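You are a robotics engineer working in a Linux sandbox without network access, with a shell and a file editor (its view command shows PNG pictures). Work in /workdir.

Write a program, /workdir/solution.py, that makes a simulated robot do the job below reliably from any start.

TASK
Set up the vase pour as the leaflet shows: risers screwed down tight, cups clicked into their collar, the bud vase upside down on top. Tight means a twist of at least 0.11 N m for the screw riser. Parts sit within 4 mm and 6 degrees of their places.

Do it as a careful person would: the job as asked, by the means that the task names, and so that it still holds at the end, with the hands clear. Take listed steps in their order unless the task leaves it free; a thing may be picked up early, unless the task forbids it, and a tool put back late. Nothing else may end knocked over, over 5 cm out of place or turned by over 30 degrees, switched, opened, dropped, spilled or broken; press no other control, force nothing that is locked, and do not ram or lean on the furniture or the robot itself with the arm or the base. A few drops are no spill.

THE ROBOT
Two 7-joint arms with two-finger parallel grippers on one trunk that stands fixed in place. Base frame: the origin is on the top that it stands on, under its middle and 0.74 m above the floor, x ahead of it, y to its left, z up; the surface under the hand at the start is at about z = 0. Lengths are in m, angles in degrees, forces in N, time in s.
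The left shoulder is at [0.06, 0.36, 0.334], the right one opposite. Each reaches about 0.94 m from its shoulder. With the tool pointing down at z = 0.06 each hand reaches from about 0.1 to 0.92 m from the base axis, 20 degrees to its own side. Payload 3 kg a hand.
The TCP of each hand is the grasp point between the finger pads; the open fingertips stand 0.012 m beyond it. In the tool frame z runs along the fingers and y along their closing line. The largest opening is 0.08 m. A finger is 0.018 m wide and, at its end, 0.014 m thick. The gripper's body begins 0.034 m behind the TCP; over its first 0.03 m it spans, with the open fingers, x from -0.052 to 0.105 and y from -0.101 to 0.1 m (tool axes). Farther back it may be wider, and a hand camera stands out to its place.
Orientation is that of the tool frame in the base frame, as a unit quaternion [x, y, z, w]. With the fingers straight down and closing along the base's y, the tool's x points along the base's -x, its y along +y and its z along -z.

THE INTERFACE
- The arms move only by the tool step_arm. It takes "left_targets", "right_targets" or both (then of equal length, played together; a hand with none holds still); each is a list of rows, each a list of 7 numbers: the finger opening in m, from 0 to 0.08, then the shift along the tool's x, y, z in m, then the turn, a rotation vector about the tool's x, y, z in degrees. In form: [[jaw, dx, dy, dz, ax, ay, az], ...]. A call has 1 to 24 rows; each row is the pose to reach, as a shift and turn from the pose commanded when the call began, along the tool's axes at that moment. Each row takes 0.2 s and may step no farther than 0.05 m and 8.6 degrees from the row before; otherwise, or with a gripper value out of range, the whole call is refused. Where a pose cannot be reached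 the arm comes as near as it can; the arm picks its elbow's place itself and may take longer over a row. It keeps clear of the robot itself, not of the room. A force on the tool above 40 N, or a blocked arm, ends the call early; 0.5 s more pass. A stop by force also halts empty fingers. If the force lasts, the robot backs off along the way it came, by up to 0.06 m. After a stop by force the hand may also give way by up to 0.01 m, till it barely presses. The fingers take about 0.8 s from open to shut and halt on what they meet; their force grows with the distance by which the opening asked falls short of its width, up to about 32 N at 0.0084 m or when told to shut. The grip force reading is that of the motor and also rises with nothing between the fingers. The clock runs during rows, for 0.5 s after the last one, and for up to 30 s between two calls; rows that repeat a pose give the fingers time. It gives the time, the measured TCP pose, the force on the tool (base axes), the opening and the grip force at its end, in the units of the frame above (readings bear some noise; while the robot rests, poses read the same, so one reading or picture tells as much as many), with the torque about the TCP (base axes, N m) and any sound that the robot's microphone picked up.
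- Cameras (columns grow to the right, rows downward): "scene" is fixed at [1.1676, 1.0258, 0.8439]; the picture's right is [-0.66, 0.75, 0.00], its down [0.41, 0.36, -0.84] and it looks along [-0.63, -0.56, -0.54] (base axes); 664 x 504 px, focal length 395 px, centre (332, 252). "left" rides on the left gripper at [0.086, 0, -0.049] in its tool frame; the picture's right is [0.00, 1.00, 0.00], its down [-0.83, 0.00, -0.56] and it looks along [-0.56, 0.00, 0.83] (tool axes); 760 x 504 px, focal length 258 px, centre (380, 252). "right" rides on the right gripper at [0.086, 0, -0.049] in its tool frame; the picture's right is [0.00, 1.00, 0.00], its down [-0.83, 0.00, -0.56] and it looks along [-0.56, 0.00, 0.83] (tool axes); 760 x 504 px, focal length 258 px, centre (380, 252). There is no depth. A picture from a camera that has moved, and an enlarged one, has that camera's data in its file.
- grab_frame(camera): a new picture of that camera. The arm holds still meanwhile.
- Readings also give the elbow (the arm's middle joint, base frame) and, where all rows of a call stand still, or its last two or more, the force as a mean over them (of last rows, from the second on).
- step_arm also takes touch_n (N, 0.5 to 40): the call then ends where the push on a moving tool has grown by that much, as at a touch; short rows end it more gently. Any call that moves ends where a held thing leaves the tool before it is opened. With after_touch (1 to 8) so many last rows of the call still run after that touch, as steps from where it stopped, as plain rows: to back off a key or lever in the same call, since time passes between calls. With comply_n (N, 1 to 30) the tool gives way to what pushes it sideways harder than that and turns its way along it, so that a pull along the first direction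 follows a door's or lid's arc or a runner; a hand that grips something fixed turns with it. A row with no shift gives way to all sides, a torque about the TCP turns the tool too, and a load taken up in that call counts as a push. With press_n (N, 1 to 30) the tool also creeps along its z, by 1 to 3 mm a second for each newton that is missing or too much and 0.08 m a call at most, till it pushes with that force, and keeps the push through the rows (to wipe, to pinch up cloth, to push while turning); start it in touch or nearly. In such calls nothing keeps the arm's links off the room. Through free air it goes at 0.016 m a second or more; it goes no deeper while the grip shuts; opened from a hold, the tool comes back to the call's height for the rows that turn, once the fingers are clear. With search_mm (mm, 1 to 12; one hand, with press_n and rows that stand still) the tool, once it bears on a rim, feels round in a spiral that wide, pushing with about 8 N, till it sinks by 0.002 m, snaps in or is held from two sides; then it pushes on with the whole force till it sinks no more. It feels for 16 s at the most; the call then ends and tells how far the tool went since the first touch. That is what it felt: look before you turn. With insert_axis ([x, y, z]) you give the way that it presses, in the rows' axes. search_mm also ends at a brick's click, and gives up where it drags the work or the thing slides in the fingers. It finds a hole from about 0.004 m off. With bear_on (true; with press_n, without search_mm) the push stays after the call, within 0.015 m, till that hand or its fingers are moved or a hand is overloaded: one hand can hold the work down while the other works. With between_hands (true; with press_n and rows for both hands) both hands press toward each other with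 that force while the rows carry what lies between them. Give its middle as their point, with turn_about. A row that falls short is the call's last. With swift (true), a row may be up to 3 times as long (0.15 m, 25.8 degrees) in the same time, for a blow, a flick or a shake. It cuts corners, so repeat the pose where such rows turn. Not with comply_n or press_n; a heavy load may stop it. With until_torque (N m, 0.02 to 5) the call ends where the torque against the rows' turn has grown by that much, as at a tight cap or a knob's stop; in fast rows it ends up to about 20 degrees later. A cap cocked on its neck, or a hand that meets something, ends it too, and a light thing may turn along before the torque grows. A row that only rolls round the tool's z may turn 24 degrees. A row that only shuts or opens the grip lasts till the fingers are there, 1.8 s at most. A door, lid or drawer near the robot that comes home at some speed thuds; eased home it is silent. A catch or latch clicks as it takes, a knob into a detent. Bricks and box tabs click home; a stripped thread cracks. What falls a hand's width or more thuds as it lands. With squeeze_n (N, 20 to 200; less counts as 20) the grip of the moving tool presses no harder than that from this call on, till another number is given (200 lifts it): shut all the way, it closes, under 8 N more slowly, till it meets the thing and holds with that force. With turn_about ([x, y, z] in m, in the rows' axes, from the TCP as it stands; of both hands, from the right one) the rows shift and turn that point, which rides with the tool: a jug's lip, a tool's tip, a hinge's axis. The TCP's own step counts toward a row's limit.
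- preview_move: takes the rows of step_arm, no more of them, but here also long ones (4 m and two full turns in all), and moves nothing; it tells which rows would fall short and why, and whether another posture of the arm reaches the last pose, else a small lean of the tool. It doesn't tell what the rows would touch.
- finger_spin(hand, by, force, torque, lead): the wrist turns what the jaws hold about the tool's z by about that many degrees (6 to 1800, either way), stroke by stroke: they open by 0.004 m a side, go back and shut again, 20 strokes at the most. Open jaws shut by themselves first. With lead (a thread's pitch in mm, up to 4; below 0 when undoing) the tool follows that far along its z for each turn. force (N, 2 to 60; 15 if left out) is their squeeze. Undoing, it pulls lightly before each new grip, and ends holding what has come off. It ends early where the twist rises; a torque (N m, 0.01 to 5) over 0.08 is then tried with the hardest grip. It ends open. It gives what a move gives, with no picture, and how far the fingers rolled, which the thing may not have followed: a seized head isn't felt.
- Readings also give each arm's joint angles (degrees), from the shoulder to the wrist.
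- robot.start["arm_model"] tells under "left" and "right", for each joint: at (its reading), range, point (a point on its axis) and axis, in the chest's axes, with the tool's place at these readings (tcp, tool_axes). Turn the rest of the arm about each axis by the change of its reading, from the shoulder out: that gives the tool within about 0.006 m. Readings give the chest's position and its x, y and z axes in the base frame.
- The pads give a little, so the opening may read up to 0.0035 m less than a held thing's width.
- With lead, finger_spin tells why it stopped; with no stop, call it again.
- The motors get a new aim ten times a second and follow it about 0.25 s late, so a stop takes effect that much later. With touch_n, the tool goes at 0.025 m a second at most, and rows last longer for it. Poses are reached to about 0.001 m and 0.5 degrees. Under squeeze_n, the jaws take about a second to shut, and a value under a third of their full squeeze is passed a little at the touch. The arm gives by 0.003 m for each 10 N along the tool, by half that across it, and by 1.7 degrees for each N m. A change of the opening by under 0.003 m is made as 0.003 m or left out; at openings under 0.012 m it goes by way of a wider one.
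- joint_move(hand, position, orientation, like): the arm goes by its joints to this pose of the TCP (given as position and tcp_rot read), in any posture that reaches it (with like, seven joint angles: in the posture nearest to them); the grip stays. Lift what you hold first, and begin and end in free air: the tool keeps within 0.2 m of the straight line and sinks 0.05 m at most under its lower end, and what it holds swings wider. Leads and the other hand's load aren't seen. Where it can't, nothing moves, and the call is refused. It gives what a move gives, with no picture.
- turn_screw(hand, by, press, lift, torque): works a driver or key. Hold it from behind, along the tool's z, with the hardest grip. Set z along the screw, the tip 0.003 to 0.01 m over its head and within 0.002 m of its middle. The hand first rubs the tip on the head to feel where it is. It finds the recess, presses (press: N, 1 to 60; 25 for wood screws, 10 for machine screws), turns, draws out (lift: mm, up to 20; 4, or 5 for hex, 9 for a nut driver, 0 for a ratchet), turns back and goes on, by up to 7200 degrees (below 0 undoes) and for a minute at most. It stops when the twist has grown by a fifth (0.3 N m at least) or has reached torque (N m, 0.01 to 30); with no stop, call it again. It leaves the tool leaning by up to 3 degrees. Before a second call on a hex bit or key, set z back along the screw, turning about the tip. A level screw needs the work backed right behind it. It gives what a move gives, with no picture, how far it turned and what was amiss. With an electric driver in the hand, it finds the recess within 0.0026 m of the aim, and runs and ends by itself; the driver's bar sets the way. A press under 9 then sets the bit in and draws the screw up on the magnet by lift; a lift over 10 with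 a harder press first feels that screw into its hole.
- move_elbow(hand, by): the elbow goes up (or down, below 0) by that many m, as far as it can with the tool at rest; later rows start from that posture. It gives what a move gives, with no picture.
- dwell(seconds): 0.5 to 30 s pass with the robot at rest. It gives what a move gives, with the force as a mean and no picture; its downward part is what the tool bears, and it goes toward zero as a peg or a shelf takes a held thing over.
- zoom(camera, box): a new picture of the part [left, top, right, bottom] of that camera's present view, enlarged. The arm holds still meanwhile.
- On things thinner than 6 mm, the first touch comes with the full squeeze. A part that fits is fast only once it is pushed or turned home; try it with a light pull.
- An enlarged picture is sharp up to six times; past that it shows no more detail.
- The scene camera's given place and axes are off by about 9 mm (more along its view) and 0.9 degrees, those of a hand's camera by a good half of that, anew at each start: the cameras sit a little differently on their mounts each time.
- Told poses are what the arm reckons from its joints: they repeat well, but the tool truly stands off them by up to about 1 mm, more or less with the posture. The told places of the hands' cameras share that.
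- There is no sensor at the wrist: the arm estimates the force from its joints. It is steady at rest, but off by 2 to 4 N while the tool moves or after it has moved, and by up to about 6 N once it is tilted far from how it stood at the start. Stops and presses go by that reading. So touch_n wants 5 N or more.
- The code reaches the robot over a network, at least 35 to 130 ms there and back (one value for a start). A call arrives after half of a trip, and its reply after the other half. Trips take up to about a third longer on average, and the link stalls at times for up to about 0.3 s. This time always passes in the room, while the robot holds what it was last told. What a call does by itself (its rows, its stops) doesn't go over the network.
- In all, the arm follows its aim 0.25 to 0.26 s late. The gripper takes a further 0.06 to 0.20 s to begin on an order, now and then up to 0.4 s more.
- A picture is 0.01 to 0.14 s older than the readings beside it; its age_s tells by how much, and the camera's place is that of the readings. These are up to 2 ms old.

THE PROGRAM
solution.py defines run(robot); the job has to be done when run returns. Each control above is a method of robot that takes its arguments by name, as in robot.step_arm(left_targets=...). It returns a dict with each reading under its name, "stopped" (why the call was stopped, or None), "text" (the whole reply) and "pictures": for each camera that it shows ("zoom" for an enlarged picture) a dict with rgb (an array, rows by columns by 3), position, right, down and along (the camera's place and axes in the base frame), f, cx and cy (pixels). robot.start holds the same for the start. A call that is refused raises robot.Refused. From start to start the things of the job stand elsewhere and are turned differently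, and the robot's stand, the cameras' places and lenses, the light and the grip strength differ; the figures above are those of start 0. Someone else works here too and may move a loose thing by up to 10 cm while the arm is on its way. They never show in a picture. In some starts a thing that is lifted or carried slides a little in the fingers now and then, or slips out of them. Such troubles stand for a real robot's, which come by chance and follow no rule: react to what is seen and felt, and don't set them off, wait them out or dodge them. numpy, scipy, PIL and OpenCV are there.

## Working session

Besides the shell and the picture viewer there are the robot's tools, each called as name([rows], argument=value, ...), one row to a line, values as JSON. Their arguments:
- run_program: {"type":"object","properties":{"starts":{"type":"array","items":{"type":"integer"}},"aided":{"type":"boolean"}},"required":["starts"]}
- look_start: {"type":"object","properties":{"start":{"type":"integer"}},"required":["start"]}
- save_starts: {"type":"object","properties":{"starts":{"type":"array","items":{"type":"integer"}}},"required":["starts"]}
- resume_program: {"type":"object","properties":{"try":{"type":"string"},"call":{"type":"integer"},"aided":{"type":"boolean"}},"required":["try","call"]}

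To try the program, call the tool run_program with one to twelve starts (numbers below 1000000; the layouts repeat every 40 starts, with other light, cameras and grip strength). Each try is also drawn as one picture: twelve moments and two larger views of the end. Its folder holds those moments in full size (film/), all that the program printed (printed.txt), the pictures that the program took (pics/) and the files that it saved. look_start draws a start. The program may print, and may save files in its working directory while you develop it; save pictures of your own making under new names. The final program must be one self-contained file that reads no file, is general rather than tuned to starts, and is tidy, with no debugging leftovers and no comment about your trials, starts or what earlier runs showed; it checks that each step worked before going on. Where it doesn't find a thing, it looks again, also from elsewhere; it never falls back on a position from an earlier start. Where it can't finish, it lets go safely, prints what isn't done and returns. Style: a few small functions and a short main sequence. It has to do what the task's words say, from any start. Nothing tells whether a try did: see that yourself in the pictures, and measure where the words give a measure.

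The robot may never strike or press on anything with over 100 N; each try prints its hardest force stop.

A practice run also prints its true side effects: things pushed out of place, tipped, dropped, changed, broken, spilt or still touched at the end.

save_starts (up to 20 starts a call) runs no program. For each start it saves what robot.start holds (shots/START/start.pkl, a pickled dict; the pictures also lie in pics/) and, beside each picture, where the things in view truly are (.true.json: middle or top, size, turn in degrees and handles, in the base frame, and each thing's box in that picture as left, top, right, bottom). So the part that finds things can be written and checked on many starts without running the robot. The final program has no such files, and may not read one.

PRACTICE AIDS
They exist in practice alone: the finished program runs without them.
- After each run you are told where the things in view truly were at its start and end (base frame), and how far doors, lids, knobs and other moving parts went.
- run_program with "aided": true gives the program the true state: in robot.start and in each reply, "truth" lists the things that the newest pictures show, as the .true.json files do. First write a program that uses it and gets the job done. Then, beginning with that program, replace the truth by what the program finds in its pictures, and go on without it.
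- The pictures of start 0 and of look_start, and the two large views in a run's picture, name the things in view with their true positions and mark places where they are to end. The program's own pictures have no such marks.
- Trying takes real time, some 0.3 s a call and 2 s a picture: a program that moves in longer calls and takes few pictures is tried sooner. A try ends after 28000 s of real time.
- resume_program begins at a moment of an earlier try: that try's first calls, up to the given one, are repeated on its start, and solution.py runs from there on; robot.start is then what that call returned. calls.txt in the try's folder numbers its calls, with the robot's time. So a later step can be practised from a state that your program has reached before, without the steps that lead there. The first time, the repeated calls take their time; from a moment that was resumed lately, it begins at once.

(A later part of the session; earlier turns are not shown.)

```bash
cd /workdir && cat src/i_handle.py && cat src/b_kin.py
```

```text
# ---------------------------------------------------------------- picking and placing

# Heights above a part's foot at which it is gripped from its top, and from its side.
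END_GRIP = {RISER: 0.022, SLIM: 0.095, WIDE: 0.058, COLLAR: 0.0245, VASE: 0.085, LEVEL: 0.016}
SIDE_GRIPS = {RISER: (0.022, 0.027), SLIM: (0.07, 0.088, 0.05, 0.102, 0.025), WIDE: (0.025, 0.045), COLLAR: (0.008,),
              VASE: (0.059, 0.074, 0.044, 0.022), LEVEL: (0.016, 0.024)}
STANDING_TILTS = {RISER: (0, 8, -8, 16, -16)}
HOVER = 0.02


def grip_at(kind, height, pitch, short=0.003):
    """The tool in a thing's frame, a little short of its axis at height; at pitch 0 it comes from the thing's top."""
    return pose(Z * (height - kind.height / 2), downward(0, pitch)) @ pose(-Z * short)


def side_grips(kind):
    """Grips across a thing's axis, each with its cost; shallow ones and those from foot to top come last."""
    pitches = np.arange(-180, 180, 7.5)
    grips = [(grip_at(kind, height, pitch, short), cost + 0.2 * rank ** 2) for short, cost in ((-0.002, 0), (0.003, 0.8))
             for rank, height in enumerate(SIDE_GRIPS[kind]) for pitch in pitches]
    grips += [(grip_at(kind, height, pitch, 0.008), 2.5 + 0.2 * rank ** 2)
              for rank, height in enumerate(SIDE_GRIPS[kind]) for pitch in (75, 90, 105, -75, -90, -105)]
    if kind is LEVEL:
        grips += [(pose(rot=turn(X, 90)) @ grip_at(kind, kind.height / 2, pitch, short), cost)
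                  for short, cost in ((0.012, 1), (0.0145, 4)) for pitch in pitches]
    return grips + [(pose(X * 0.003, axes(-X, side * Y)), 3.5) for side in (-1, 1) if kind is RISER]


def grips_for(thing):
    """The grips that suit the way a thing rests, each with its cost."""
    kind, grips = thing.kind, side_grips(thing.kind)
    if thing.axis[2] > 0.9:
        from_top = [(grip_at(kind, END_GRIP[kind], pitch), abs(pitch) / 12) for pitch in (0, 10, -10, 20, -20, 30, -30)]
        grips = from_top + [(grip, cost + 2) for grip, cost in grips[::2]]
    return grips + [(pose(X * along) @ grip, cost + 4) for grip, cost in grips for along in (-0.032, 0.032) if kind is LEVEL]


def opening(kind, grip):
    return min(OPEN, np.ptp(kind.skin @ grip[:3, 1]) + 0.015)


def squeeze(kind):
    return 200 if kind in (RISER, LEVEL) else 20


def like_frames(kind, T):
    """The frames in which a thing fills the same room as in T, each at no cost."""
    T = pose(T[:3, 3], axes(T[:3, 2], Z + 0.001 * X)) if kind.round else T
    return [(T @ pose(rot=turn(Z, a)), 0) for a in range(0, 360, 15 if kind.round else 180)]


def pick_frames(thing):
    """The frames in which a thing may be gripped; the level also rolls into line with pads that come a little askew."""
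    frames = like_frames(thing.kind, thing.T)
    axis, rolls, cost = (X, (-15, 15), 3) if thing.kind is LEVEL else (Z, (-5, 5), 0.5)
    return frames + [(T @ pose(rot=turn(axis, roll)), cost) for T, _ in frames for roll in rolls if abs(axis @ T[2, :3]) < 0.7]


def near_to(point):
    return lambda spots: -0.15 * np.linalg.norm(spots - point, axis=1)


def resting_frames(scene, thing, liking, tilts):
    """Frames in which a thing rests on a free spot at one of the tilts; leaning and pointing away from the robot cost."""
    radius = max(np.linalg.norm(thing.kind.skin @ turn(Y, tilt)[:2].T, axis=1).max() for tilt in tilts)
    spots = scene.free_spots(thing, radius, liking)
    if not spots:
        raise Trouble(f"no free spot for the {thing.kind.name}")
    turns = [(turn(Z, yaw) @ turn(Y, tilt), (wrap(tilt, 90) / 12) ** 2) for yaw in range(0, 360, 30) for tilt in tilts]
    return [(rested(thing.kind, rot, spot), cost + 0.15 * rank - 20 * liked + 0.5 * rot[0, 2])
            for rank, (spot, liked) in enumerate(zip(spots, liking(np.array(spots)))) for rot, cost in turns]


def ranked(arm, frames, grip, balls, without=()):
    """The frames in which the hand has room for a grip, each after its cost, the cheapest first."""
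    tools = np.array([T for T, _ in frames]) @ grip
    slant, rise = np.abs(tools[:, 2, 1]), tools[:, 2, 2]
    outward = unit((tools[:, :3, 3] - arm.chain.points[0]) * (X + Y))
    cost = [cost for _, cost in frames] + np.arccos(np.clip(-rise, -1, 1)) ** 2 + 4 * slant + arm.scene.whims(len(frames))
    cost += np.sum((0.15 * tools[:, :3, 0] - 0.5 * tools[:, :3, 2]) * outward, 1)
    palms = carried(PALM, tools)
    possible = np.flatnonzero((slant < 0.4) & (rise < 0.4) & np.all(palms[..., 2] > palms[..., 3], 1))
    if len(possible):
        cost[possible] += arm.scene.risk(carried(balls, tools[possible]), without)
    return sorted(((cost[k], frames[k][0]) for k in possible if np.isfinite(cost[k])), key=lambda pair: pair[0])


def best_reachable(arm, options, grip, balls, lift, without=()):
    """Cost, frame and posture of the best of the ranked frames that the arm can come to and leave."""
    best = np.inf, None, None
    for cost, frame in options[:24]:
        if cost + 0.4 < best[0]:
            tool = frame @ grip
            posture = arm.posture(tool, balls, (-BACK_OFF * tool[:3, 2], lift * Z), without=without)
            if posture is not None and cost + arm.chain.strain(posture) < best[0]:
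                best = cost + arm.chain.strain(posture), frame, posture
    return best


def plan_pick(arm, thing, goals, depth):
    """The grip, frame and posture with which the arm best takes a thing to bring it to one of the goals."""
    frames, grips, plans, best = pick_frames(thing), grips_for(thing), [], (np.inf,)
    for grip, cost in grips:
        balls = hand_balls(opening(thing.kind, grip))
        picks = ranked(arm, frames, grip, balls)
        puts = picks and ranked(arm, goals, grip, balls, [thing])
        if puts:
            plans.append((cost + picks[0][0] + puts[0][0], cost, grip, balls, picks, puts))
    for bound, cost, grip, balls, picks, puts in sorted(plans, key=lambda plan: plan[0])[:20]:
        if bound + 0.6 < best[0]:
            pick_cost, frame, posture = best_reachable(arm, picks, grip, balls, LIFT, [thing])
            if pick_cost < np.inf:
                cost += pick_cost + best_reachable(arm, puts, grip, balls, depth + HOVER, [thing])[0]
                best = (cost, grip, frame, posture) if cost < best[0] else best
    if best[0] == np.inf:
        at_goal = not any(ranked(arm, goals, grip, hand_balls(opening(thing.kind, grip)), [thing]) for grip, _ in grips)
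        raise Blocked(f"no room to handle the {thing.kind.name}", goals[0][0][:3, 3] if at_goal else thing.middle)
    return best[1:]


def plan_put(arm, goals, depth):
    """The goal and posture that the arm best takes the held thing to, without turning it more than need be."""
    grip, now = inverse(arm.held.T), arm.T @ arm.held.T
    balls = hand_balls(opening(arm.held.kind, grip))
    goals = [(T, cost + 0.2 * Rotation.from_matrix(now[:3, :3].T @ T[:3, :3]).magnitude() ** 2) for T, cost in goals]
    cost, goal, posture = best_reachable(arm, ranked(arm, goals, grip, balls), grip, balls, depth + HOVER)
    if cost == np.inf:
        raise Blocked(f"no room for the hand at the {arm.held.kind.name}'s place", goals[0][0][:3, 3])
    return goal, posture


def reach_for(arm, thing, tool, posture):
    """Brings the open fingers round a thing, after a last look that it is still there."""
    arm.set_jaw(opening(thing.kind, inverse(thing.T) @ tool))
    arm.approach(tool, posture, -BACK_OFF * tool[:3, 2])
    if vacated(thing, arm.look()):
        raise Trouble(f"the {thing.kind.name} has moved")
    arm.move(tool, touch_n=8)


def close_on(arm, held):
    """Shuts the fingers on a thing that is posed in the tool frame, and checks their opening."""
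    arm.set_jaw(0, squeeze_n=squeeze(held.kind))
    if abs(held.distance(Y * arm.width / 2 + np.outer((-0.006, 0.003, 0.012), Z)).min()) > 0.005:
        raise Trouble(f"the fingers did not close on the {held.kind.name} as they should")


def check_hold(arm, view):
    """Notes how the held thing sits between the pads by now; one that has slid far has to be gripped anew."""
    if arm.grasp:
        slide, distance = slide_between(arm.held, arm.grasp, view)
        squeezed = abs(view.jaw - arm.grasp.jaw)
        arm.held, arm.grasp = Thing(arm.held.kind, slide @ arm.held.T), view if distance < LONG_SLIDE else None
        if distance > 0.003 or squeezed > 0.003:
            raise Trouble(f"the {arm.held.kind.name} has slid in the fingers")


def pick(arm, thing, goals, depth=0.0):
    """Takes up a loose thing in a way that suits the goals; one that slides in the fingers is put back."""
    grip, frame, posture = plan_pick(arm, thing, goals, depth)
    reach_for(arm, thing, frame @ grip, posture)
    held = Thing(thing.kind, inverse(grip))
    close_on(arm, held)
    arm.held = held
    arm.scene.loose.remove(thing)
    arm.grasp = arm.look()
    arm.move(shifted(arm.T, LIFT * Z))
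    try:
        check_hold(arm, arm.look())
    except Trouble:
        touch_down(arm, frame @ grip)
        let_go(arm)
        raise


def hover(arm, goals, depth=0.0, base=None):
    """Carries the held thing over the best of the goals; gives the tool pose that puts it there."""
    goal, posture = plan_put(arm, goals, depth)
    arm.approach(goal @ inverse(arm.held.T), posture, Z * (depth + HOVER))
    view = arm.look()
    check_hold(arm, view)
    if base and vacated(base, view, Thing(arm.held.kind, arm.T @ arm.held.T)):
        raise Trouble(f"the {base.kind.name} has moved")
    return goal @ inverse(arm.held.T)


def touch_down(arm, tool, farther=0.012):
    """Lowers the held thing till it bears, to tool or a little farther; gives how far above tool that was."""
    arm.move(raised(tool, arm.T[2, 3]), step=0.01)
    arm.sink(shifted(tool, -Z * farther))
    return arm.T[2, 3] - tool[2, 3]


def let_go(arm):
    """Opens the fingers, draws them back and notes the thing as loose."""
    held, arm.held = arm.held, None
    thing = Thing(held.kind, arm.T @ held.T)
    arm.set_jaw(opening(held.kind, inverse(held.T)))
    arm.scene.loose.append(thing)
    back_off(arm)
    return thing


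def back_off(arm):
    arm.retreat([-BACK_OFF * arm.T[:3, 2], BACK_OFF * unit(Z - arm.T[:3, 2]), BACK_OFF * Z])


def put_down(arm, goals):
    touch_down(arm, hover(arm, goals), LONG_SLIDE + 0.01)
    thing = let_go(arm)
    thing.T = settled(thing)
    return thing


def shift_to_spot(arm, thing, liking, tilts):
    """Sets a thing down on a free spot, with its axis at one of the tilts from upright."""
    goals = resting_frames(arm.scene, thing, liking, tilts)
    pick(arm, thing, goals)
    return put_down(arm, goals)


def turn_over(arm, thing):
    """Sets a thing down a quarter turn nearer to standing on its foot."""
    far = thing.axis[2] < -0.7 or (thing.kind is LEVEL and abs(thing.T[2, 1]) > 0.7)
    tilts = (90, -90) if far else STANDING_TILTS.get(thing.kind, (0,))
    return shift_to_spot(arm, thing, near_to((2 * thing.middle + arm.scene.pan.middle) / 3), tilts)


def make_room(arms, scene, room):
    """Moves the loose thing that most crowds a room to a spot away from it; what was just moved comes last."""
    def crowding(thing):
        return thing.middle[2] - thing.distance(room).min() - (flat_gap(thing.middle, scene.cleared) < 0.015)

    def liking(spots):
        apart = np.linalg.norm(spots[:, None] + Z * thing.kind.height - room, axis=2).min(1)
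        return near_to(thing.middle)(spots) + np.minimum(apart - max(0.11, thing.distance(room).min() + 0.07), 0)

    things = [thing for thing in scene.loose if thing.kind is not CANVAS and thing.distance(room).min() < 0.25]
    for thing in sorted(things, key=crowding, reverse=True):
        arm = arm_for(arms, thing.middle)
        tilt = 90 * round(angle(locate(arm, thing).axis, Z) / 90)
        with suppress(Blocked):
            scene.cleared = shift_to_spot(arm, thing, liking, {tilt, -tilt % 360}).middle
            return
    raise Trouble("nothing can be moved out of the way")


def come_over(arm, thing, height, jaw):
    """Brings the fingers, pointing down, over a standing thing; gives the tool pose at height above its foot."""
    grip, balls = grip_at(thing.kind, height, 0, 0), hand_balls(jaw)
    frames = like_frames(thing.kind, pose(thing.middle, axes(Z, thing.T[:3, 0])))
    frames = [(T, 0.2 * np.radians(angle((T @ grip)[:3, 0], arm.T[:3, 0])) ** 2) for T, _ in frames]
    _, frame, posture = best_reachable(arm, ranked(arm, frames, grip, balls, [thing]), grip, balls, LIFT, [thing])
    if frame is None:
        raise Blocked(f"no room over the {thing.kind.name}", thing.middle)
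    arm.set_jaw(jaw)
    arm.approach(frame @ grip, posture, Z * 0.035)
    return frame @ grip
# ---------------------------------------------------------------- arm kinematics

class Chain:
    """One arm's kinematics, for a batch of postures at a time."""

    def __init__(self, start, side):
        model = start["arm_model"][side]
        chest = pose(start["chest position"], np.transpose(start["chest axes"]))
        self.zero, self.limits = np.radians(model["at"]), np.radians(model["range"])
        self.points, self.axes = apply(chest, model["point"]), unit(model["axis"]) @ chest[:3, :3].T
        tool = Rotation.from_matrix(np.transpose(model["tool_axes"])).as_matrix()
        self.tool = chest @ pose(model["tcp"], tool)
        self.cross = np.array([np.cross(np.eye(3), a) for a in self.axes])

    def forward(self, q):
        """Tool poses, and a point and the direction of every joint's axis."""
        rot, shift = np.broadcast_to(np.eye(3), (len(q), 3, 3)), np.zeros((len(q), 3))
        points, directions = [], []
        for point, axis, K, a in zip(self.points, self.axes, self.cross, (q - self.zero).T[:, :, None, None]):
            points.append(rot @ point + shift)
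            directions.append(rot @ axis)
            rot = rot @ (np.eye(3) + np.sin(a) * K + (1 - np.cos(a)) * (K @ K))
            shift = points[-1] - rot @ point
        T = np.tile(np.eye(4), (len(q), 1, 1))
        T[:, :3, :3], T[:, :3, 3] = rot, shift
        return T @ self.tool, np.stack(points, 1), np.stack(directions, 1)

    def solve(self, q, goal, rounds, free=np.ones(7)):
        """Least joint motion toward goal, as the arm itself does it. Gives postures and which arrived."""
        for _ in range(rounds):
            T, points, directions = self.forward(q)
            spin = Rotation.from_matrix(goal[..., :3, :3] @ T[:, :3, :3].transpose(0, 2, 1)).as_rotvec()
            error = np.hstack([goal[..., :3, 3] - T[:, :3, 3], spin])
            if np.abs(error).max() < 2e-4:
                break
            J = np.concatenate([np.cross(directions, T[:, None, :3, 3] - points), directions], 2) * free[:, None]
            step = (J @ np.linalg.solve(J.transpose(0, 2, 1) @ J + 1e-4 * np.eye(6), error[..., None]))[..., 0]
            q = q + step / np.maximum(1, np.abs(step).max(1, keepdims=True) / 0.4)
        return q, np.abs(error).max(1) < 1e-3

    def room(self, q):
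        """Degrees left to the nearest joint limit or to a stretched elbow."""
        margin = np.minimum(q - self.limits[:, 0], self.limits[:, 1] - q).min(-1)
        return np.minimum(np.degrees(margin), np.degrees(q[..., 3]) - 35)

    def strain(self, q):
        """A cost for a swung-out elbow, a twisted forearm and joints near their limits."""
        return (q[..., 2] / 1.2) ** 2 + (q[..., 4] / 2) ** 2 + np.maximum(1 - self.room(q) / 25, 0)

    def postures(self, goal):
        """Elbow-up postures that reach goal, the most comfortable first."""
        swivel = np.radians([0, 20, -20, 40, -40, 65, -65])
        q = np.tile(np.radians([0, 15, 0, 110, 0, 60, 0]), (len(swivel), 1))
        wrist = goal[:3, 3] - 0.23 * goal[:3, 2] - self.points[0]
        q[:, 0], q[:, 2] = np.arctan2(wrist[1], wrist[0]) * self.axes[0, 2] - swivel, swivel
        have = self.forward(q[:1])[0][0]
        twist = Rotation.from_matrix(have[:3, :3].T @ goal[:3, :3]).as_quat()
        q[:, 6] += 2 * np.arctan2(twist[2], twist[3]) * np.sign(self.axes[6] @ self.tool[:3, 2])
        q, arrived = self.solve(q, goal, 25, np.array([1.0, 1, 0, 1, 1, 1, 1]))
        middle = self.limits.mean(1)
        q = middle + wrap(q - middle, 2 * np.pi)
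        return [q[i] for i in np.argsort(self.strain(q)) if arrived[i] and self.room(q[i]) > 8]

    def follow(self, q, poses):
        """The postures that the arm passes through along poses, or None if it cannot follow them."""
        path, least = [], min(5, self.room(q) - 1)
        for T in poses:
            ahead, arrived = self.solve(q[None], T, 6)
            if not arrived[0] or self.room(ahead[0]) < least or np.abs(ahead[0] - q).max() > 0.5:
                return None
            q = ahead[0]
            path.append(q)
```

```bash
cd /workdir && cat src/f_world.py && cat src/e_see.py
```

```text
# ---------------------------------------------------------------- room to move

def rod(a, b, radius):
    """A row of balls, each as x, y, z and radius."""
    return np.linspace([*a, radius], [*b, radius], 2 + int(np.linalg.norm(np.subtract(a, b)) / radius))


def beads(points, radius):
    return np.column_stack([points, np.full(len(points), radius)])


PALM = np.vstack([rod((x, -y, z), (x, y, z), radius) for x, y, z, radius in (
    (0, 0.078, -0.068, 0.036), (0.011, 0.092, -0.046, 0.014), (-0.011, 0.092, -0.046, 0.014),
    (-0.044, 0.01, -0.05, 0.013), (-0.04, 0.01, -0.072, 0.019), (0.08, 0.008, -0.071, 0.029),
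    (0.045, 0.005, -0.09, 0.026), (0.012, 0.068, -0.137, 0.032), (-0.012, 0.068, -0.137, 0.032),
    (0, 0, -0.135, 0.05), (0, 0, -0.175, 0.052), (0, 0, -0.235, 0.062))])
# The forearm from the wrist on: along its own axis, and along the wrist's axis, to which side it bulges.
FOREARM = np.array([[-back, aside] for back, bulge in ((0, 0.075), (0.06, 0.07), (0.12, 0.06), (0.18, 0.05), (0.24, 0.02))
                    for aside in (0, bulge)] + [[-0.3, 0]])
ARM_RADIUS = 0.085


def hand_balls(jaw, held=None):
    """Balls in the tool frame that cover the hand and what it holds."""
    spots = np.array(list(product((-1, 0, 1), (-1, 1), (-1, 1))))
    fingers = np.vstack([middle + spots * half for middle, half in finger_boxes(jaw)])
    return np.vstack([PALM, beads(fingers, 0.001), beads(held.skin if held else np.zeros((0, 3)), 0)])


def carried(balls, poses):
    """Balls of a moving frame at each of its poses."""
    points = balls[:, :3] @ poses[:, :3, :3].transpose(0, 2, 1) + poses[:, None, :3, 3]
    return np.concatenate([points, np.broadcast_to(balls[:, 3:], (*points.shape[:2], 1))], 2)


def arm_balls(chain, postures, hand):
    """Balls that cover hand, wrist and forearm in each posture."""
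    poses, joints, directions = chain.forward(postures)
    mirrored = np.sign(chain.axes[4] @ (chain.points[5] - chain.points[3]))
    centres = np.concatenate([joints[:, 5:6] + mirrored * FOREARM @ directions[:, 4:6], joints[:, 3:4]], 1)
    return np.concatenate([carried(hand, poses), np.insert(centres, 3, ARM_RADIUS, 2)], 1)


def gap_between(a, b):
    """For two sets of balls, or two equally long series of them, how far they stay apart."""
    apart = np.linalg.norm(a[..., :, None, :3] - b[..., None, :, :3], axis=-1)
    return (apart - a[..., :, None, 3] - b[..., None, :, 3]).min((-1, -2))


PAN_PIECES = [cuboid((0, 0, -0.007), (0.25, 0.2, 0.006)),
              *(cuboid((side * 0.126, 0, 0), (0.022, 0.218, 0.02)) for side in (-1, 1)),
              *(cuboid((0, side * 0.0985, 0), (0.273, 0.022, 0.02)) for side in (-1, 1)),
              *(post(stud - Z * 0.01, 0.006, STUD_TIP) for stud in STUDS)]


class Scene:
    """What is known of the desk: furniture that stays, the pan, the parts built on it and the loose ones."""

    def __init__(self):
        self.fixed, self.boards, self.built, self.loose = [], [], [], []
        self.pan, self.desk, self.cleared, self.setbacks = None, None, np.zeros(3), 0

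    def part(self, kind):
        """The pan, or what was last built in of a kind, if anything."""
        return {thing.kind: thing for thing in [self.pan, *self.built]}.get(kind)

    def count(self, kind):
        return sum(thing.kind is kind for thing in self.built)

    def whims(self, count):
        """Chance costs that make the same plan less likely after each setback."""
        return np.random.uniform(0, 0.4 * min(self.setbacks, 3), count)

    def obstacles(self):
        pan = [Thing(piece.kind, self.pan.T @ piece.T) for piece in PAN_PIECES] if self.pan else []
        return [*self.fixed, *self.boards, *pan, *self.built, *self.loose]

    def give(self, thing):
        """How far the hand may brush a thing aside; after several setbacks, light ones that lie about yield a little."""
        lies_about = thing.kind in (RISER, SLIM, COLLAR, LEVEL) and thing.middle[2] < 0.035 and thing in self.loose
        return lies_about * 0.003 * np.clip(self.setbacks - 2, 0, 3)

    def gaps(self, balls, without=()):
        """For each set of balls, how far it stays from the desk and from each obstacle (told up to 0.05 m)."""
        points, radii = balls[..., :3], balls[..., 3]
        gaps = [(points[..., 2] - radii).min(-1)]
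        for thing in self.obstacles():
            if thing not in without:
                local = apply(inverse(thing.T), points)
                near = (np.abs(local) - thing.kind.half).max(-1) < radii + 0.05
                gap = np.full(radii.shape, 0.05)
                gap[near] = thing.kind.distance(local[near]) - radii[near] + self.give(thing)
                gaps.append(gap.min(-1))
        return np.minimum(np.stack(gaps, -1), 0.05)

    def risk(self, balls, without=()):
        """For each set of balls, a cost that grows as things come close and is infinite where they touch."""
        gaps = self.gaps(balls, without)
        return np.where(gaps.min(-1) > 0, np.exp(-np.abs(gaps) / 0.005).sum(-1), np.inf)

    def drop(self, thing):
        """How far a thing is above the desk, a board, the pan's floor or the canvas; below 0 if sunk in."""
        skin, floor = thing.skin, 0
        for other in self.obstacles():
            if other.kind in (BOARD, CANVAS, PAN_PIECES[0].kind) and other.middle[2] < thing.middle[2] - 0.005:
                over = (np.abs(apply(inverse(other.T), skin)) < other.kind.half)[:, :2].all(1)
                floor = np.maximum(floor, over * (other.middle[2] + other.kind.half[2]))
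        return (skin[:, 2] - floor).min()

    def doubt(self, thing):
        """A cost for a pose in which a thing floats or is sunk."""
        on_stud = self.pan and min(flat_gap(thing.middle, stud) for stud in apply(self.pan.T, STUDS)) < 0.006
        return 0.25 * (thing.axis[2] < 0.9) if on_stud else np.clip(40 * (abs(self.drop(thing)) - 0.003), 0, 0.25)

    def move_pan(self, T):
        for thing in self.built:
            thing.T = T @ inverse(self.pan.T) @ thing.T
        self.pan.T = T

    def free_spots(self, thing, radius, liking, count=6):
        """Level places with room around them where a thing of that radius can be put down, the best liked first."""
        spots = floor_grid((0.3, 0.76), (-0.52, 0.53), 0, 0.015).reshape(-1, 3)
        spots = spots[[cv2.pointPolygonTest(self.desk, tuple(spot[:2]), True) > 0.05 + radius for spot in spots]]
        for board in self.boards:
            inside = (np.abs(apply(inverse(board.T), spots)) - board.kind.half)[:, :2].max(1)
            spots[inside < 0, 2] = board.kind.height
            spots = spots[np.abs(inside) > radius + 0.005]
        others = [other for other in self.obstacles() if other is not thing and other not in self.boards]
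        room = np.min([np.minimum(other.distance(spots + Z * 0.015) - 0.05 * (other.kind is CANVAS),
                                  other.distance(spots + Z * 0.25) - 0.09) for other in others], 0) - radius
        cramped = np.maximum(0.44 - np.hypot(spots[:, 0] - 0.06, np.abs(spots[:, 1]) - 0.36), 0)
        score = np.where(room > 0.012, np.minimum(room, 0.09), -1) + liking(spots) - 0.6 * cramped
        best = []
        while len(best) < count and score.max() > -1:
            best.append(spots[score.argmax()])
            score[np.linalg.norm(spots - best[-1], axis=1) < 0.07] = -1
        return best


# ---------------------------------------------------------------- finding things in pictures

def outline(views, paint):
    """Rays through the outlines of a paint's patches: eye, direction, outward normal and angular length of each."""
    found = [np.zeros((0, 10))]
    for view in views:
        inside = cv2.erode(view.clear, np.ones((7, 7)), borderValue=0)
        for contour in cv2.findContours(view.masks[paint], cv2.RETR_LIST, cv2.CHAIN_APPROX_NONE)[0]:
            pixels = contour[:, 0]
            if len(pixels) > 30:
                chord = unit(np.roll(pixels, -3, 0) - np.roll(pixels, 3, 0))
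                edge = pixels + 0.45 * chord[:, ::-1] * [-1, 1]
                rays = view.rays(edge)
                normals = unit(np.cross(rays, view.rays(edge + chord)))
                table = np.column_stack([np.tile(view.eye, (len(rays), 1)), rays, normals, np.full(len(rays), 1 / view.f)])
                found.append(table[inside[pixels[:, 1], pixels[:, 0]] > 0])
    return np.vstack(found)


def rays_near(thing, rays, most):
    off = np.linalg.norm(np.cross(thing.middle - rays[:, :3], rays[:, 3:6]), axis=1)
    near = rays[off < thing.kind.reach + 0.015]
    stride = 1 + len(near) // most
    return near[::stride] * np.r_[np.ones(9), stride]


def grazes(thing, rays):
    """For outline rays: their nearest point to the thing, and their gap to it (large if it faces away)."""
    eyes, directions, normals = rays[:, :3], rays[:, 3:6], rays[:, 6:9]
    points = eyes + directions * np.sum((thing.middle - eyes) * directions, 1, keepdims=True)
    for span, count in ((1, 21), (0.1, 7), (0.025, 7)):
        along = points[:, None] + directions[:, None] * np.linspace(-span, span, count)[:, None] * thing.kind.reach
        gaps = thing.distance(along)
        points = along[np.arange(len(rays)), gaps.argmin(1)]
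    facing = thing.distance(points + 0.004 * normals) - thing.distance(points - 0.004 * normals) > 0.002
    return points, np.where(facing, gaps.min(1), 1)


def fit(thing, rays, free=ANY_MOTION, scales=(8, 6, 4, 3, 2, 1.5, 1, 1)):
    """A copy of a thing, moved by the motions in free till the outline rays graze it."""
    for scale in np.array(scales) / 1000:
        near = rays_near(thing, rays, 400 if scale > 0.0015 else 1200)
        points, gaps = grazes(thing, near)
        J = np.hstack([near[:, 6:9], np.cross(points - thing.middle, near[:, 6:9])])
        weights = 1 / (1 + (gaps / scale) ** 2) ** 2
        damping = np.diag([1, 1, 1] + [thing.kind.reach ** 2] * 3) / 2
        v = free.T @ np.linalg.solve(free @ (J.T * weights @ J + damping) @ free.T, free @ (J.T @ (weights * gaps)))
        thing = Thing(thing.kind, pose(thing.middle + v[:3], nudge(v)[:3, :3] @ thing.T[:3, :3]))
    return thing


def support(thing, views, rays):
    """The share of a thing's outline that the views bear out."""
    expected = 0.05
    for view in views:
        hull = cv2.convexHull(view.project(thing.skin).astype(np.int32))
        expected += np.sum(cv2.polylines(np.zeros_like(view.clear), [hull], True, 1) & view.clear) / view.f
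    near = rays_near(thing, rays, 2000)
    return np.sum(near[:, 9] * np.exp(-(grazes(thing, near)[1] / (0.0014 + 0.006 * thing.kind.reach)) ** 2)) / expected


def best_fit(kind, starts, views, rays, free, doubt=lambda thing: 0):
    """The best of the fits from several starting poses, and its support; doubt counts against a fit."""
    fits = [fit(Thing(kind, T), rays, free) for T in starts]
    return max(((thing, support(thing, views, rays)) for thing in fits), key=lambda pair: pair[1] - doubt(pair[0]))


def settled(thing):
    """The nearest pose in which a thing would stand or lie on level ground."""
    kind, up = thing.kind, thing.T[2, :3]
    if kind.round and abs(up[2]) < 0.7:
        rests = [unit(unit(up * (X + Y)) + Z * slope) for slope in np.arange(-0.2, 0.2, 0.004)]
        rest = max(rests, key=lambda rest: (kind.skin @ rest).min())
    else:
        rest = max([X, Y, Z, -X, -Y, -Z], key=lambda rest: rest @ up)
    return thing.T @ pose(rot=turn(np.cross(rest, up), angle(rest, up)))


def refit(thing, views, doubt=None):
    """A thing fitted anew, resting level if that suits the views, and its support; in doubt also the other way round."""
    kind, rays = thing.kind, outline(views, thing.kind.paint)
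    if doubt and kind.round:
        best, backing = best_fit(kind, [thing.T, thing.T @ FLIP], views, rays, ANY_MOTION,
                                 lambda fitted: doubt(fitted) + 0.04 * (fitted.axis @ thing.axis < 0))
    else:
        best, backing = best_fit(kind, [thing.T], views, rays, ANY_MOTION)
    level, level_backing = best_fit(kind, [settled(best)], views, rays, LEVEL_MOTION)
    return (level, level_backing) if level_backing > (0.85 if kind.round else 0.94) * backing else (best, backing)


def lacks_vial(level, views):
    """Whether the views look at the face of the level that is taken for its top, and no vial shows there."""
    face = apply(level.T, floor_grid((-0.012, 0.013), (-0.003, 0.004), LEVEL.height / 2, 0.003))
    facing = [view for view in views if angle(view.eye - level.middle, level.axis) < 70]
    return facing and all(view.sample(view.masks["yellow"], face).mean() < 0.1 for view in facing)


def occupied(views, paint, points):
    """How surely each point lies in something of this paint; a view in which other parts hide it has no say."""
    votes, voters = 0, 0
    for view in views:
        others = view.coloured | view.masks["grey"] * (paint == "board")
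        votes = votes + view.sample(view.clear & view.masks[paint], points).astype(np.float32)
        voters = voters + view.sample(view.clear & (view.masks[paint] | 1 - others), points).astype(np.float32)
    return np.where(voters >= 2, (votes / np.maximum(voters, 1)) ** 3, 0.3)


def vacated(thing, view, hider=None):
    """Whether the bare ground shows where a thing should be; hider is a thing in front of it."""
    own = view.masks["grey" if thing.kind is CANVAS else thing.kind.paint]
    bare = view.clear & (view.masks["wood"] | view.masks["grey"]) & 1 - (view.coloured | own)
    if hider:
        cv2.fillConvexPoly(bare, cv2.convexHull(view.project(hider.skin).astype(np.int32)), 0)
    return view.sample(bare, apply(thing.T, 0.7 * thing.kind.skin)).mean() > 0.2


def rested(kind, rot, spot):
    """The pose in which a thing that is turned by rot just touches the ground at the height of spot."""
    return pose(spot - Z * (kind.skin @ rot[2]).min(), rot)


def resting_turns(kind):
    if kind.round:
        return [axes(Z), axes(-Z)][:1 if kind is RISER else 2] + [axes(heading(a)) for a in range(0, 360, 20)]
    yaws = range(-135, -44, 5) if kind is LEAFLET else range(0, 180, 6)
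    return [turn(Z, a) @ axes(up).T for a in yaws for up in ((Z, Y, X) if kind is LEVEL else (Z,))]


def search(kind, count, views, known=(), ground=0.0, free=FLAT_MOTION, least=0.4, doubt=lambda thing: 0):
    """Finds up to count things of a kind anywhere on the desk, apart from the known ones."""
    z = ground + min(0.016, 1.4 * kind.half.min())
    grid = floor_grid((0.05, 0.9), (-0.72, 0.72), z, 0.003)
    span = 0.003 * (int(kind.reach / 0.003) + 4)
    patch = floor_grid((-span, span + 0.001), (-span, span + 0.001), z, 0.003)
    taken, rays = occupied(views, kind.paint, grid), outline(views, kind.paint)
    rests, scores, found = [rested(kind, rot, Z * ground) for rot in resting_turns(kind)], [], []
    for thing in known:
        taken[(thing.kind.paint == kind.paint) & (thing.distance(grid + Z * (thing.middle[2] - z)) < 0)] = 0
    for T in rests:
        gap = Thing(kind, T).distance(patch)
        core, halo = gap < 0, (gap > 0.003) & (gap < 0.012)
        scores.append(cv2.filter2D(taken, -1, core / core.sum() - 0.6 * halo / halo.sum(), borderType=cv2.BORDER_CONSTANT))
    scores = np.array(scores)
    for thing in known:
        scores[:, thing.distance(grid) < 0] = 0
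    for _ in range(count + 6):
        _, row, col = np.unravel_index(scores.argmax(), scores.shape)
        window = np.s_[max(row - 4, 0):row + 5, max(col - 4, 0):col + 5]
        local = scores[(slice(None), *window)].reshape(len(rests), -1)
        if len(found) == count or local.max() < 0.15:
            break
        starts = [shifted(rests[k], grid[window].reshape(-1, 3)[local[k].argmax()] * [1, 1, 0])
                  for k in np.argsort(-local.max(1))[:10] if local[k].max() > 0.7 * local.max()]
        best, backing = best_fit(kind, starts, views, rays, free, doubt)
        scores[:, np.linalg.norm(grid - grid[row, col], axis=2) < max(0.015, 0.25 * kind.reach)] = 0
        apart = all(thing.distance(best.middle) > 0.4 * kind.half.min() for thing in [*known, *found])
        if backing - doubt(best) > least and apart:
            found.append(best)
            scores[:, best.distance(grid) < 0.004] = 0
    return found


# ---------------------------------------------------------------- watching what is held

SLIDES = np.array([pose((x / 1000, 0, z / 1000), turn(Y, a))
                   for x, z, a in product(range(-14, 15), range(-14, 15), range(-21, 22, 3))])
LONG_SLIDE = 0.025  # How far a thing is taken to have sunk if none of the slides matches.


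def creases(thing, view):
    """Points on the rims and flanks of a thing that a view shows, and the way in which each edge runs."""
    around, found = np.array([heading(a) for a in range(0, 360, 9)]), []
    for piece in thing.kind.pieces:
        rims = [apply(thing.T, np.clip(around * 1.7, -1, 1) * (x, y, 0) + r * around + z * Z) for z, x, y, r, _ in piece]
        hull = np.vstack(rims)[cv2.convexHull(np.float32(view.project(np.vstack(rims))), returnPoints=False)[:, 0]]
        for loop in (*rims, hull):
            found += [np.linspace((a, b - a), (b, b - a), 1 + int(np.linalg.norm(b - a) / 0.003), endpoint=False)
                      for a, b in zip(loop, np.roll(loop, 1, 0)) if loop is not hull or abs((b - a) @ thing.axis) > 0.001]
    points, tangents = np.vstack(found).transpose(1, 0, 2)
    sight = points + np.multiply.outer((0.002, 0.005, 0.01, 0.02, 0.04), unit(view.eye - points))
    shown = (thing.distance(sight).min(0) > -0.0004) | (thing.kind is VASE)
    return points[shown], tangents[shown]


def edge_strength(view, points, slopes):
    """For sets of points, how plainly the view shows an edge through each that has its slope (in eighths of a half turn)."""
    image = np.log(cv2.GaussianBlur(view.rgb.astype(np.float32), (0, 0), 1.2) + 15)
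    gradient = np.stack([cv2.Sobel(image, -1, *order, scale=1 / 8) for order in ((1, 0), (0, 1))], -1)
    strength = np.zeros(points.shape[:2])
    for slope in set(slopes):
        along, across = np.abs(gradient @ np.float32(turn(Z, 22.5 * slope)[:2, :2])).max(2).transpose(2, 0, 1)
        edges = np.where(view.clear, 1 - 1 / (1 + 25 * np.maximum(across - along, 0)), np.float32(0.1))
        strength[:, slopes == slope] = view.sample(cv2.GaussianBlur(edges, (0, 0), 1.2), points[:, slopes == slope])
    return strength


def slide_between(held, before, after):
    """How a thing has slid between the pads from one view to the next, and by how far; all in the tool frame."""
    down = -(after.told @ inverse(MOUNT))[2, :3]
    before, after = replace(before, told=MOUNT), replace(after, told=MOUNT)
    points, tangents = creases(held, before)
    slopes = np.round(bearing((before.project(points + 0.01 * tangents) - before.project(points)).T) / 22.5) % 8
    beside = points + np.multiply.outer(np.linspace(-0.0025, 0.0025, 21), unit(np.cross(tangents, points - before.eye)))
    strength = edge_strength(before, beside, slopes)
    points, weights = beside[strength.argmax(0), np.arange(len(points))], strength.max(0) ** 2
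    moved = carried(beads(points, 0), SLIDES)[..., :3]
    distances = np.linalg.norm(moved - points, axis=2).mean(1)
    matches = edge_strength(after, moved, slopes) @ weights / weights.sum()
    best = np.argmax(matches - 28 * distances)
    if matches[best] < 0.5 * np.average(strength.max(0), weights=weights):
        return pose(LONG_SLIDE * down * (X + Z)), LONG_SLIDE
    return SLIDES[best], distances[best]
```

```bash
cd /workdir && cat lg.sh && cat t47.py && cat src/x_dev.py && ls runs/029_start48 | head -40
```

```text
# lg.sh dir from to [width] : compact log between calls
awk -F'|' -v a=$2 -v b=$3 '$1+0>=a && $1+0<=b' runs/$1/log.txt | grep -v "joint_move\|^     " | sed "s/the force on the tool changed by as much as was asked; the commanded pose now lies on the row.*/touch/; s/stopped in row/STOP/; s/ (right hand)//; s/ (left hand)//; s/    step_arm/ s/" | cut -c1-${4:-170}
# which cradle pairs are feasible just before the canvas is carried
from pv import *
import re,os
G=globals()
runs=sys.argv[1:]
for d in runs:
    s=int(d.split('start')[1])%40
    arms,sc=world('runs/'+d,4,s if os.path.exists(f'shots/{s}') else 0)
    cv=[t for t in sc.loose if t.kind is CANVAS][0]; place=place_of(sc,CANVAS)
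    out=[]
    for name,cr in (('5',[(5,0.011)]),('10',[(10,0.011)]),('15',[(15,0.011)]),('5/15',[(15,0.011),(5,0.011)]),('20',[(20,0.011)]),('25',[(25,0.011)])):
        CRADLES[:]=cr
        r=[best_carry(arms,cv,place,w) for w in ([cv],sc.loose)]
        out.append(name+':'+'/'.join('--' if b is None else '%.0f'%(1000*gap_between(b[2][0][3],b[2][1][3]).min()) for b in r))
    print(d,'  '.join(out),flush=True)


# ---- development logging
import pickle, time, base64, traceback, builtins
LOGF = open('log.txt', 'w'); DEV = dict(truth=[], clock=0, n=0, views=[], arms=None, k=0)
def log(*a):
    builtins.print('%d|%.0f' % (DEV['n'], DEV['clock']), *a, file=LOGF, flush=True)
def print(*a):
    log('PRINT', *a); builtins.print(*a)
TN = {'riser': 'screw riser', 'slim cup': 'slim cup', 'wide cup': 'wide cup', 'collar': 'cup collar', 'vase': 'bud vase', 'level': 'pocket level', 'canvas': 'white canvas', 'pan': 'drip pan'}
def mm(v): return '[' + ' '.join('%.1f' % (x * 1000) for x in v) + ']'
def truth_of(th):
    T = [t for t in DEV['truth'] if t['name'] == TN.get(th.kind.name)]
    return min(T, key=lambda t: np.linalg.norm(t['centre'] - th.middle)) if T else None
def versus(th):
    s = '%s %s tilt %.1f yaw %.1f' % (th.kind.name, mm(th.middle), angle(th.axis, Z), bearing(th.axis if th.kind.round else th.T[:3, 0]))
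    if t := truth_of(th):
        s += ' | err %s tilt %s yaw %s' % (mm(th.middle - t['centre'] + (0.004 * Z if th.kind is PAN else 0)), t['tilt'], t['yaw'])
    return s
def wrapfn(owner, name, after):
    inner = owner[name] if isinstance(owner, dict) else getattr(owner, name)
    def outer(*a, **k):
        r = inner(*a, **k); after(r, *a, **k); return r
    owner.__setitem__(name, outer) if isinstance(owner, dict) else setattr(owner, name, outer)
class Spy:
    def __init__(s, robot): s.robot = robot; s.start = robot.start; s.Refused = robot.Refused
    def __getattr__(s, name):
        def f(**k):
            try: r = getattr(s.robot, name)(**k)
            except s.Refused as e:
                log('  refused', name, e, k if name == 'joint_move' else ''); raise
            DEV['n'] += 1
            DEV['clock'] = r.get('clock', DEV['clock'])
            if r.get('truth') and name == 'grab_frame': DEV['truth'] = r['truth']
            if name != 'grab_frame':
                sides = [x for x in ('right', 'left') if x + '_targets' in k or k.get('hand') == x]
                extra = [l for l in r['text'].split('\n') if l and not l.startswith(('left_', 'right_', 'chest', 'clock', 'head', 'left joints', 'right joints'))]
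                opt = {a: b for a, b in k.items() if a not in ('left_targets', 'right_targets', 'hand', 'position', 'orientation', 'like', 'insert_axis')}
                off = ''
                if name == 'joint_move':
                    d = np.abs(np.array(k['like']) - r[k['hand'] + '_joint angles']).max()
                    if d > 8: off = 'OFF POSTURE %s vs %s' % (np.round(k['like']), r[k['hand'] + '_joint angles'])
                if any('leant' in l or 'blocked' in l for l in extra): off += ' JOINTS %s %s' % (r['right_joint angles'], r['left_joint angles'])
                extra = [l for l in extra if not l.startswith('stops so far')]
                log('  ', name if not off and not extra else name.replace('joint_', 'j'), opt or '', *('%s %s w%.1f F%s' % (x[0], mm(r[x + '_position']), r[x + '_width'] * 1000, r[x + '_force']) for x in sides), extra or '', off)
            return r
        return f
G = globals()
wrapfn(G, 'refit', lambda r, th, v, d=None: log('refit', versus(r[0]), 'sup %.2f' % r[1], 'moved', mm(r[0].middle - th.middle)))
wrapfn(G, 'plan_pick', lambda r, arm, th, *a: log('plan', arm.side, th.kind.name, 'tool tilt %.0f cam z %.2f pitch %.0f at %s' % (angle((r[1] @ r[0])[:3, 2], -Z), (r[1] @ r[0])[2, 0], angle(r[0][:3, 2], -Z), mm((r[1] @ r[0])[:3, 3]))))
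def dump(tag, **k):
    pickle.dump(k, open('%s_%03d.pkl' % (tag, DEV['n']), 'wb'))
def raw(v): return dict(rgb=cv2.imencode('.png', v.rgb)[1], told=v.told, f=v.f, middle=v.middle, jaw=v.jaw, fix=v.fix, gain=v.gain)
def after_look(view, arm):
    if arm.held:
        DEV['arm'] = arm
        th = Thing(arm.held.kind, arm.T @ arm.held.T); t = truth_of(th)
        view.dev = dict(view=raw(view), tool=arm.T, held=arm.held.T, kind=th.kind.name, truth=t, n=DEV['n'])
wrapfn(Arm, 'look', after_look)
_slide = slide_between
def slide_between(held, before, after):
    arm = DEV['arm']; dump('held', **after.dev, grasp=before.dev)
    S, d = _slide(held, before, after); new = Thing(held.kind, S @ held.T); s = ''
    if after.dev['truth'] and before.dev['truth']:
        a, b = (apply(inverse(v.dev['tool']), v.dev['truth']['centre']) for v in (before, after))
        s = 'TRUE slide %s off %s tilt %s' % (mm(b - a), mm(b - new.middle), after.dev['truth']['tilt'])
    log('hold', held.kind.name, 'd %.1f' % (d * 1000), mm(new.middle - held.middle), 'rot %.0f' % np.degrees(np.arcsin(S[0, 2])), s)
    return S, d
wrapfn(G, 'follow_pan', lambda r, sc, v: log('pan', versus(sc.pan)))
wrapfn(G, 'feel_top', lambda r, *a: log('top at %.1f' % (r * 1000)))
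wrapfn(G, 'plan_carry', lambda r, arms, c, p: log('carry', r[1], 'turn %.0f' % wrap(bearing(r[0][:3, 0]) - bearing(c.T[:3, 0])), [(mm((c.T @ g)[:3, 3]), round(angle(g[:3, 2], -Z)), round(float(g[2, 0]), 2)) for g, _ in r[2]]))
wrapfn(G, 'lay_canvas', lambda r, arms, c, p: log('laid', versus(c), 'place', mm(p[:3, 3])))
wrapfn(G, 'touch_down', lambda r, *a, **k: log('lowered, above goal %.1f' % (r * 1000)))
def after_survey(r, arms, sc):
    log('survey', *('\n     ' + versus(t) for t in [sc.pan, *sc.loose])); save_state(arms, sc, 's')
wrapfn(G, 'survey', after_survey)
def save_state(arms, scene, tag):
    def tt(t): return (t.kind.name, t.T, t.kind.half)
    st = dict(cam=[(a.fix, a.gain) for a in arms], pan=scene.pan.T, desk=scene.desk, **{k: [tt(t) for t in getattr(scene, k)] for k in ('fixed', 'boards', 'built', 'loose')})
    pickle.dump(st, open('state_%s_call%d.pkl' % (tag, DEV['n']), 'wb'))
def load_state(arms, scene, blob):
    st = pickle.loads(base64.b64decode(blob)); K = {k.name: k for k in (*PARTS, PAN, BOARD, LEAFLET)}
    for a, (f, g) in zip(arms, st['cam']): a.fix, a.gain = f, g; a.jaw = OPEN if a.width > 0.078 else a.width
    scene.pan, scene.desk = Thing(PAN, st['pan']), st['desk']
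    for k in ('fixed', 'boards', 'built', 'loose'):
        setattr(scene, k, [Thing(K[n], T) if n in K else cuboid((0, 0, 0), 2 * h, T) for n, T, h in st[k]])
class Enough(BaseException): pass
_do_next, _run = do_next, run
def do_next(arms, scene, trouble):
    if STATE and not scene.pan: load_state(arms, scene, STATE)
    if len(scene.built) >= LAST: raise Enough
    log('=== STEP', len(scene.built) + 1, left_to_do(scene)[0].name, 'cpu %.0f' % time.process_time())
    try: _do_next(arms, scene, trouble)
    except Trouble: raise
    except Exception:
        print('BUG', traceback.format_exc()); raise
    save_state(arms, scene, len(scene.built))
def run(robot):
    try: _run(Spy(robot))
    except Enough: pass
    except Exception:
        log(traceback.format_exc()); raise
    log('END cpu %.0f' % time.process_time())
calls.txt
film
film.png
held_059.pkl
held_064.pkl
held_103.pkl
held_107.pkl
held_173.pkl
held_177.pkl
held_199.pkl
held_202.pkl
held_238.pkl
held_242.pkl
held_264.pkl
held_269.pkl
held_373.pkl
held_376.pkl
held_430.pkl
held_433.pkl
log.txt
pics
printed.txt
solution.py
state_1_call85.pkl
state_2_call127.pkl
state_3_call221.pkl
state_4_call287.pkl
state_s_call157.pkl
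state_s_call353.pkl
state_s_call40.pkl
state_s_call408.pkl
state_s_call465.pkl
```

```bash
cd /workdir && bash lg.sh 029_start48 287 360 220 | head -100
```

```text
287|1114 s  r [631.9 97.4 120.3] w22.5 F[-0.4, -0.8, -1.5]  
287|1114 === STEP 5 canvas cpu 59
288|1116 s  r [631.9 97.5 120.1] w79.8 F[-0.4, -1.0, -1.4]  
292|1119 pan pan [568.4 55.6 10.0] tilt 0.0 yaw 1.8 | err [-0.6 0.6 -0.0] tilt 0 yaw 2.0
298|1128 refit canvas [647.9 326.6 43.5] tilt 0.0 yaw 80.3 | err [-0.1 1.6 -1.5] tilt 0 yaw 80.0 sup 0.94 moved [-0.3 0.2 -0.8]
298|1128 carry 0.115 turn 102 [('[578.3 255.6 48.1]', 15, -0.26), ('[715.4 396.2 35.7]', 25, -0.42)]
306|1151 s {'touch_n': 8} r [569.2 247.4 47.5] w79.8 F[0.1, 0.0, -0.8]  
307|1154 s {'touch_n': 8} l [723.8 404.8 35.5] w80.1 F[0.5, 0.3, 1.5]  
308|1156 s  r [574.6 253.2 47.2] w79.8 F[-0.9, -0.9, -0.8] l [718.2 399.4 36.2] w80.1 F[1.5, 0.3, 1.1]  
309|1157    dwell {'seconds': 0.5}  
310|1158 s  r [575.8 254.6 47.1] w79.8 F[0.2, -1.0, -0.8] l [717.1 398.0 36.0] w80.1 F[1.4, -0.1, 1.2]  
311|1159    dwell {'seconds': 0.5}  
312|1160 s  r [577.8 256.3 46.3] w79.8 F[0.1, -1.5, -0.1] l [715.3 396.4 35.8] w80.1 F[1.7, 0.5, 0.6]  
313|1161    dwell {'seconds': 0.5}  
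314|1162 s  r [578.9 256.9 46.2] w80.1 F[-3.0, -5.4, -0.1] l [714.8 396.9 36.8] w80.1 F[3.5, 4.4, -0.2]  
315|1163    dwell {'seconds': 0.5}  
316|1164 s  r [579.2 256.9 46.1] w80.1 F[-5.5, -7.0, 0.8] l [714.6 396.8 37.2] w80.1 F[6.0, 6.9, 0.0]  
317|1165    dwell {'seconds': 0.5}  
318|1166 s  r [579.9 257.8 45.7] w80.1 F[-8.0, -11.5, 1.1] l [714.0 397.6 38.4] w80.1 F[8.7, 10.4, -0.1]  
319|1167    dwell {'seconds': 0.5}  
320|1172 s  r [618.3 93.9 116.5] w80.1 F[1.5, -6.4, -1.1] l [595.7 283.8 107.4] w80.1 F[-1.1, 9.8, 0.1]  
321|1177 s  r [643.8 3.4 74.4] w79.8 F[1.1, 0.9, -0.9] l [489.1 104.3 65.0] w80.1 F[1.1, 1.9, -0.9]  
322|1178 s  r [647.1 4.5 76.6] w79.8 F[0.9, -1.2, -0.9] l [492.2 104.5 68.6] w80.1 F[-1.1, 3.0, -1.2]  
323|1180 s {'touch_n': 5} r [647.2 4.8 65.4] w79.8 F[2.5, -0.6, -1.9] l [491.3 104.8 55.9] w80.1 F[-0.6, 2.3, -0.5] ["STOP 8: touch
324|1182 s {'touch_n': 5} r [647.3 5.3 55.4] w79.8 F[1.5, 0.7, 1.0] l [491.6 104.8 46.0] w80.1 F[0.5, 3.2, 1.1]  
325|1184 s  r [661.4 -4.4 56.1] w79.8 F[-0.4, 1.1, -0.8] l [478.3 113.6 44.8] w80.1 F[2.0, 2.1, -0.4]  
326|1186    dwell {'seconds': 0.5}  
327|1187 s  r [660.9 -4.0 116.9] w79.8 F[0.1, 0.0, -1.0]  
328|1189 s  l [478.6 114.0 104.6] w80.1 F[2.6, 2.4, -0.3]  
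328|1189 laid canvas [568.5 55.8 52.0] tilt 0.2 yaw -178.0 | err [-79.5 -269.2 7.0] tilt 0 yaw 80.0 place [568.4 55.6 56.0]
329|1190 s  l [478.2 114.2 110.4] w80.1 F[2.1, 2.2, -0.6]  
335|1199 pan pan [569.0 55.8 10.0] tilt 0.0 yaw 1.6 | err [0.0 0.8 -0.0] tilt 0 yaw 2.0
339|1204 refit canvas [578.9 64.0 63.5] tilt 0.0 yaw -178.4 | err [-12.1 -82.0 21.5] tilt 22 yaw 167.0 sup 0.32 moved [10.4 8.2 11.5]
339|1204 PRINT Setback: the canvas is not where it was
339|1204 === STEP 5 canvas cpu 67
353|1224 pan pan [568.7 55.6 10.0] tilt 0.0 yaw 1.4 | err [-0.3 0.6 -0.0] tilt 0 yaw 2.0
353|1224 refit wide cup [478.1 262.4 47.1] tilt 0.0 yaw -41.5 | err [0.1 1.4 0.1] tilt 0 yaw -99.0 sup 0.79 moved [-9.8 5.3 -0.3]
353|1224 refit vase [371.7 363.6 52.7] tilt 180.0 yaw -86.8 | err [-0.3 1.6 0.7] tilt 0 yaw 1.0 sup 0.71 moved [-0.1 0.0 -0.1]
353|1224 refit slim cup [548.1 -308.3 25.1] tilt 88.6 yaw -7.4 | err [0.1 0.7 -0.9] tilt 89 yaw 82.0 sup 0.88 moved [-0.3 0.0 -0.5]
353|1224 refit collar [496.3 -248.6 20.8] tilt 0.0 yaw -9.7 | err [0.3 0.4 -1.2] tilt 0 yaw -99.0 sup 0.86 moved [0.1 0.4 0.5]
353|1224 refit level [663.3 -189.9 26.2] tilt 0.0 yaw 166.4 | err [-0.7 0.1 3.2] tilt 0 yaw 166.0 sup 0.70 moved [-2.0 0.6 0.3]
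353|1224 survey 
357|1231 pan pan [569.0 55.8 10.0] tilt 0.0 yaw 1.5 | err [0.0 0.8 -0.0] tilt 0 yaw 2.0
```

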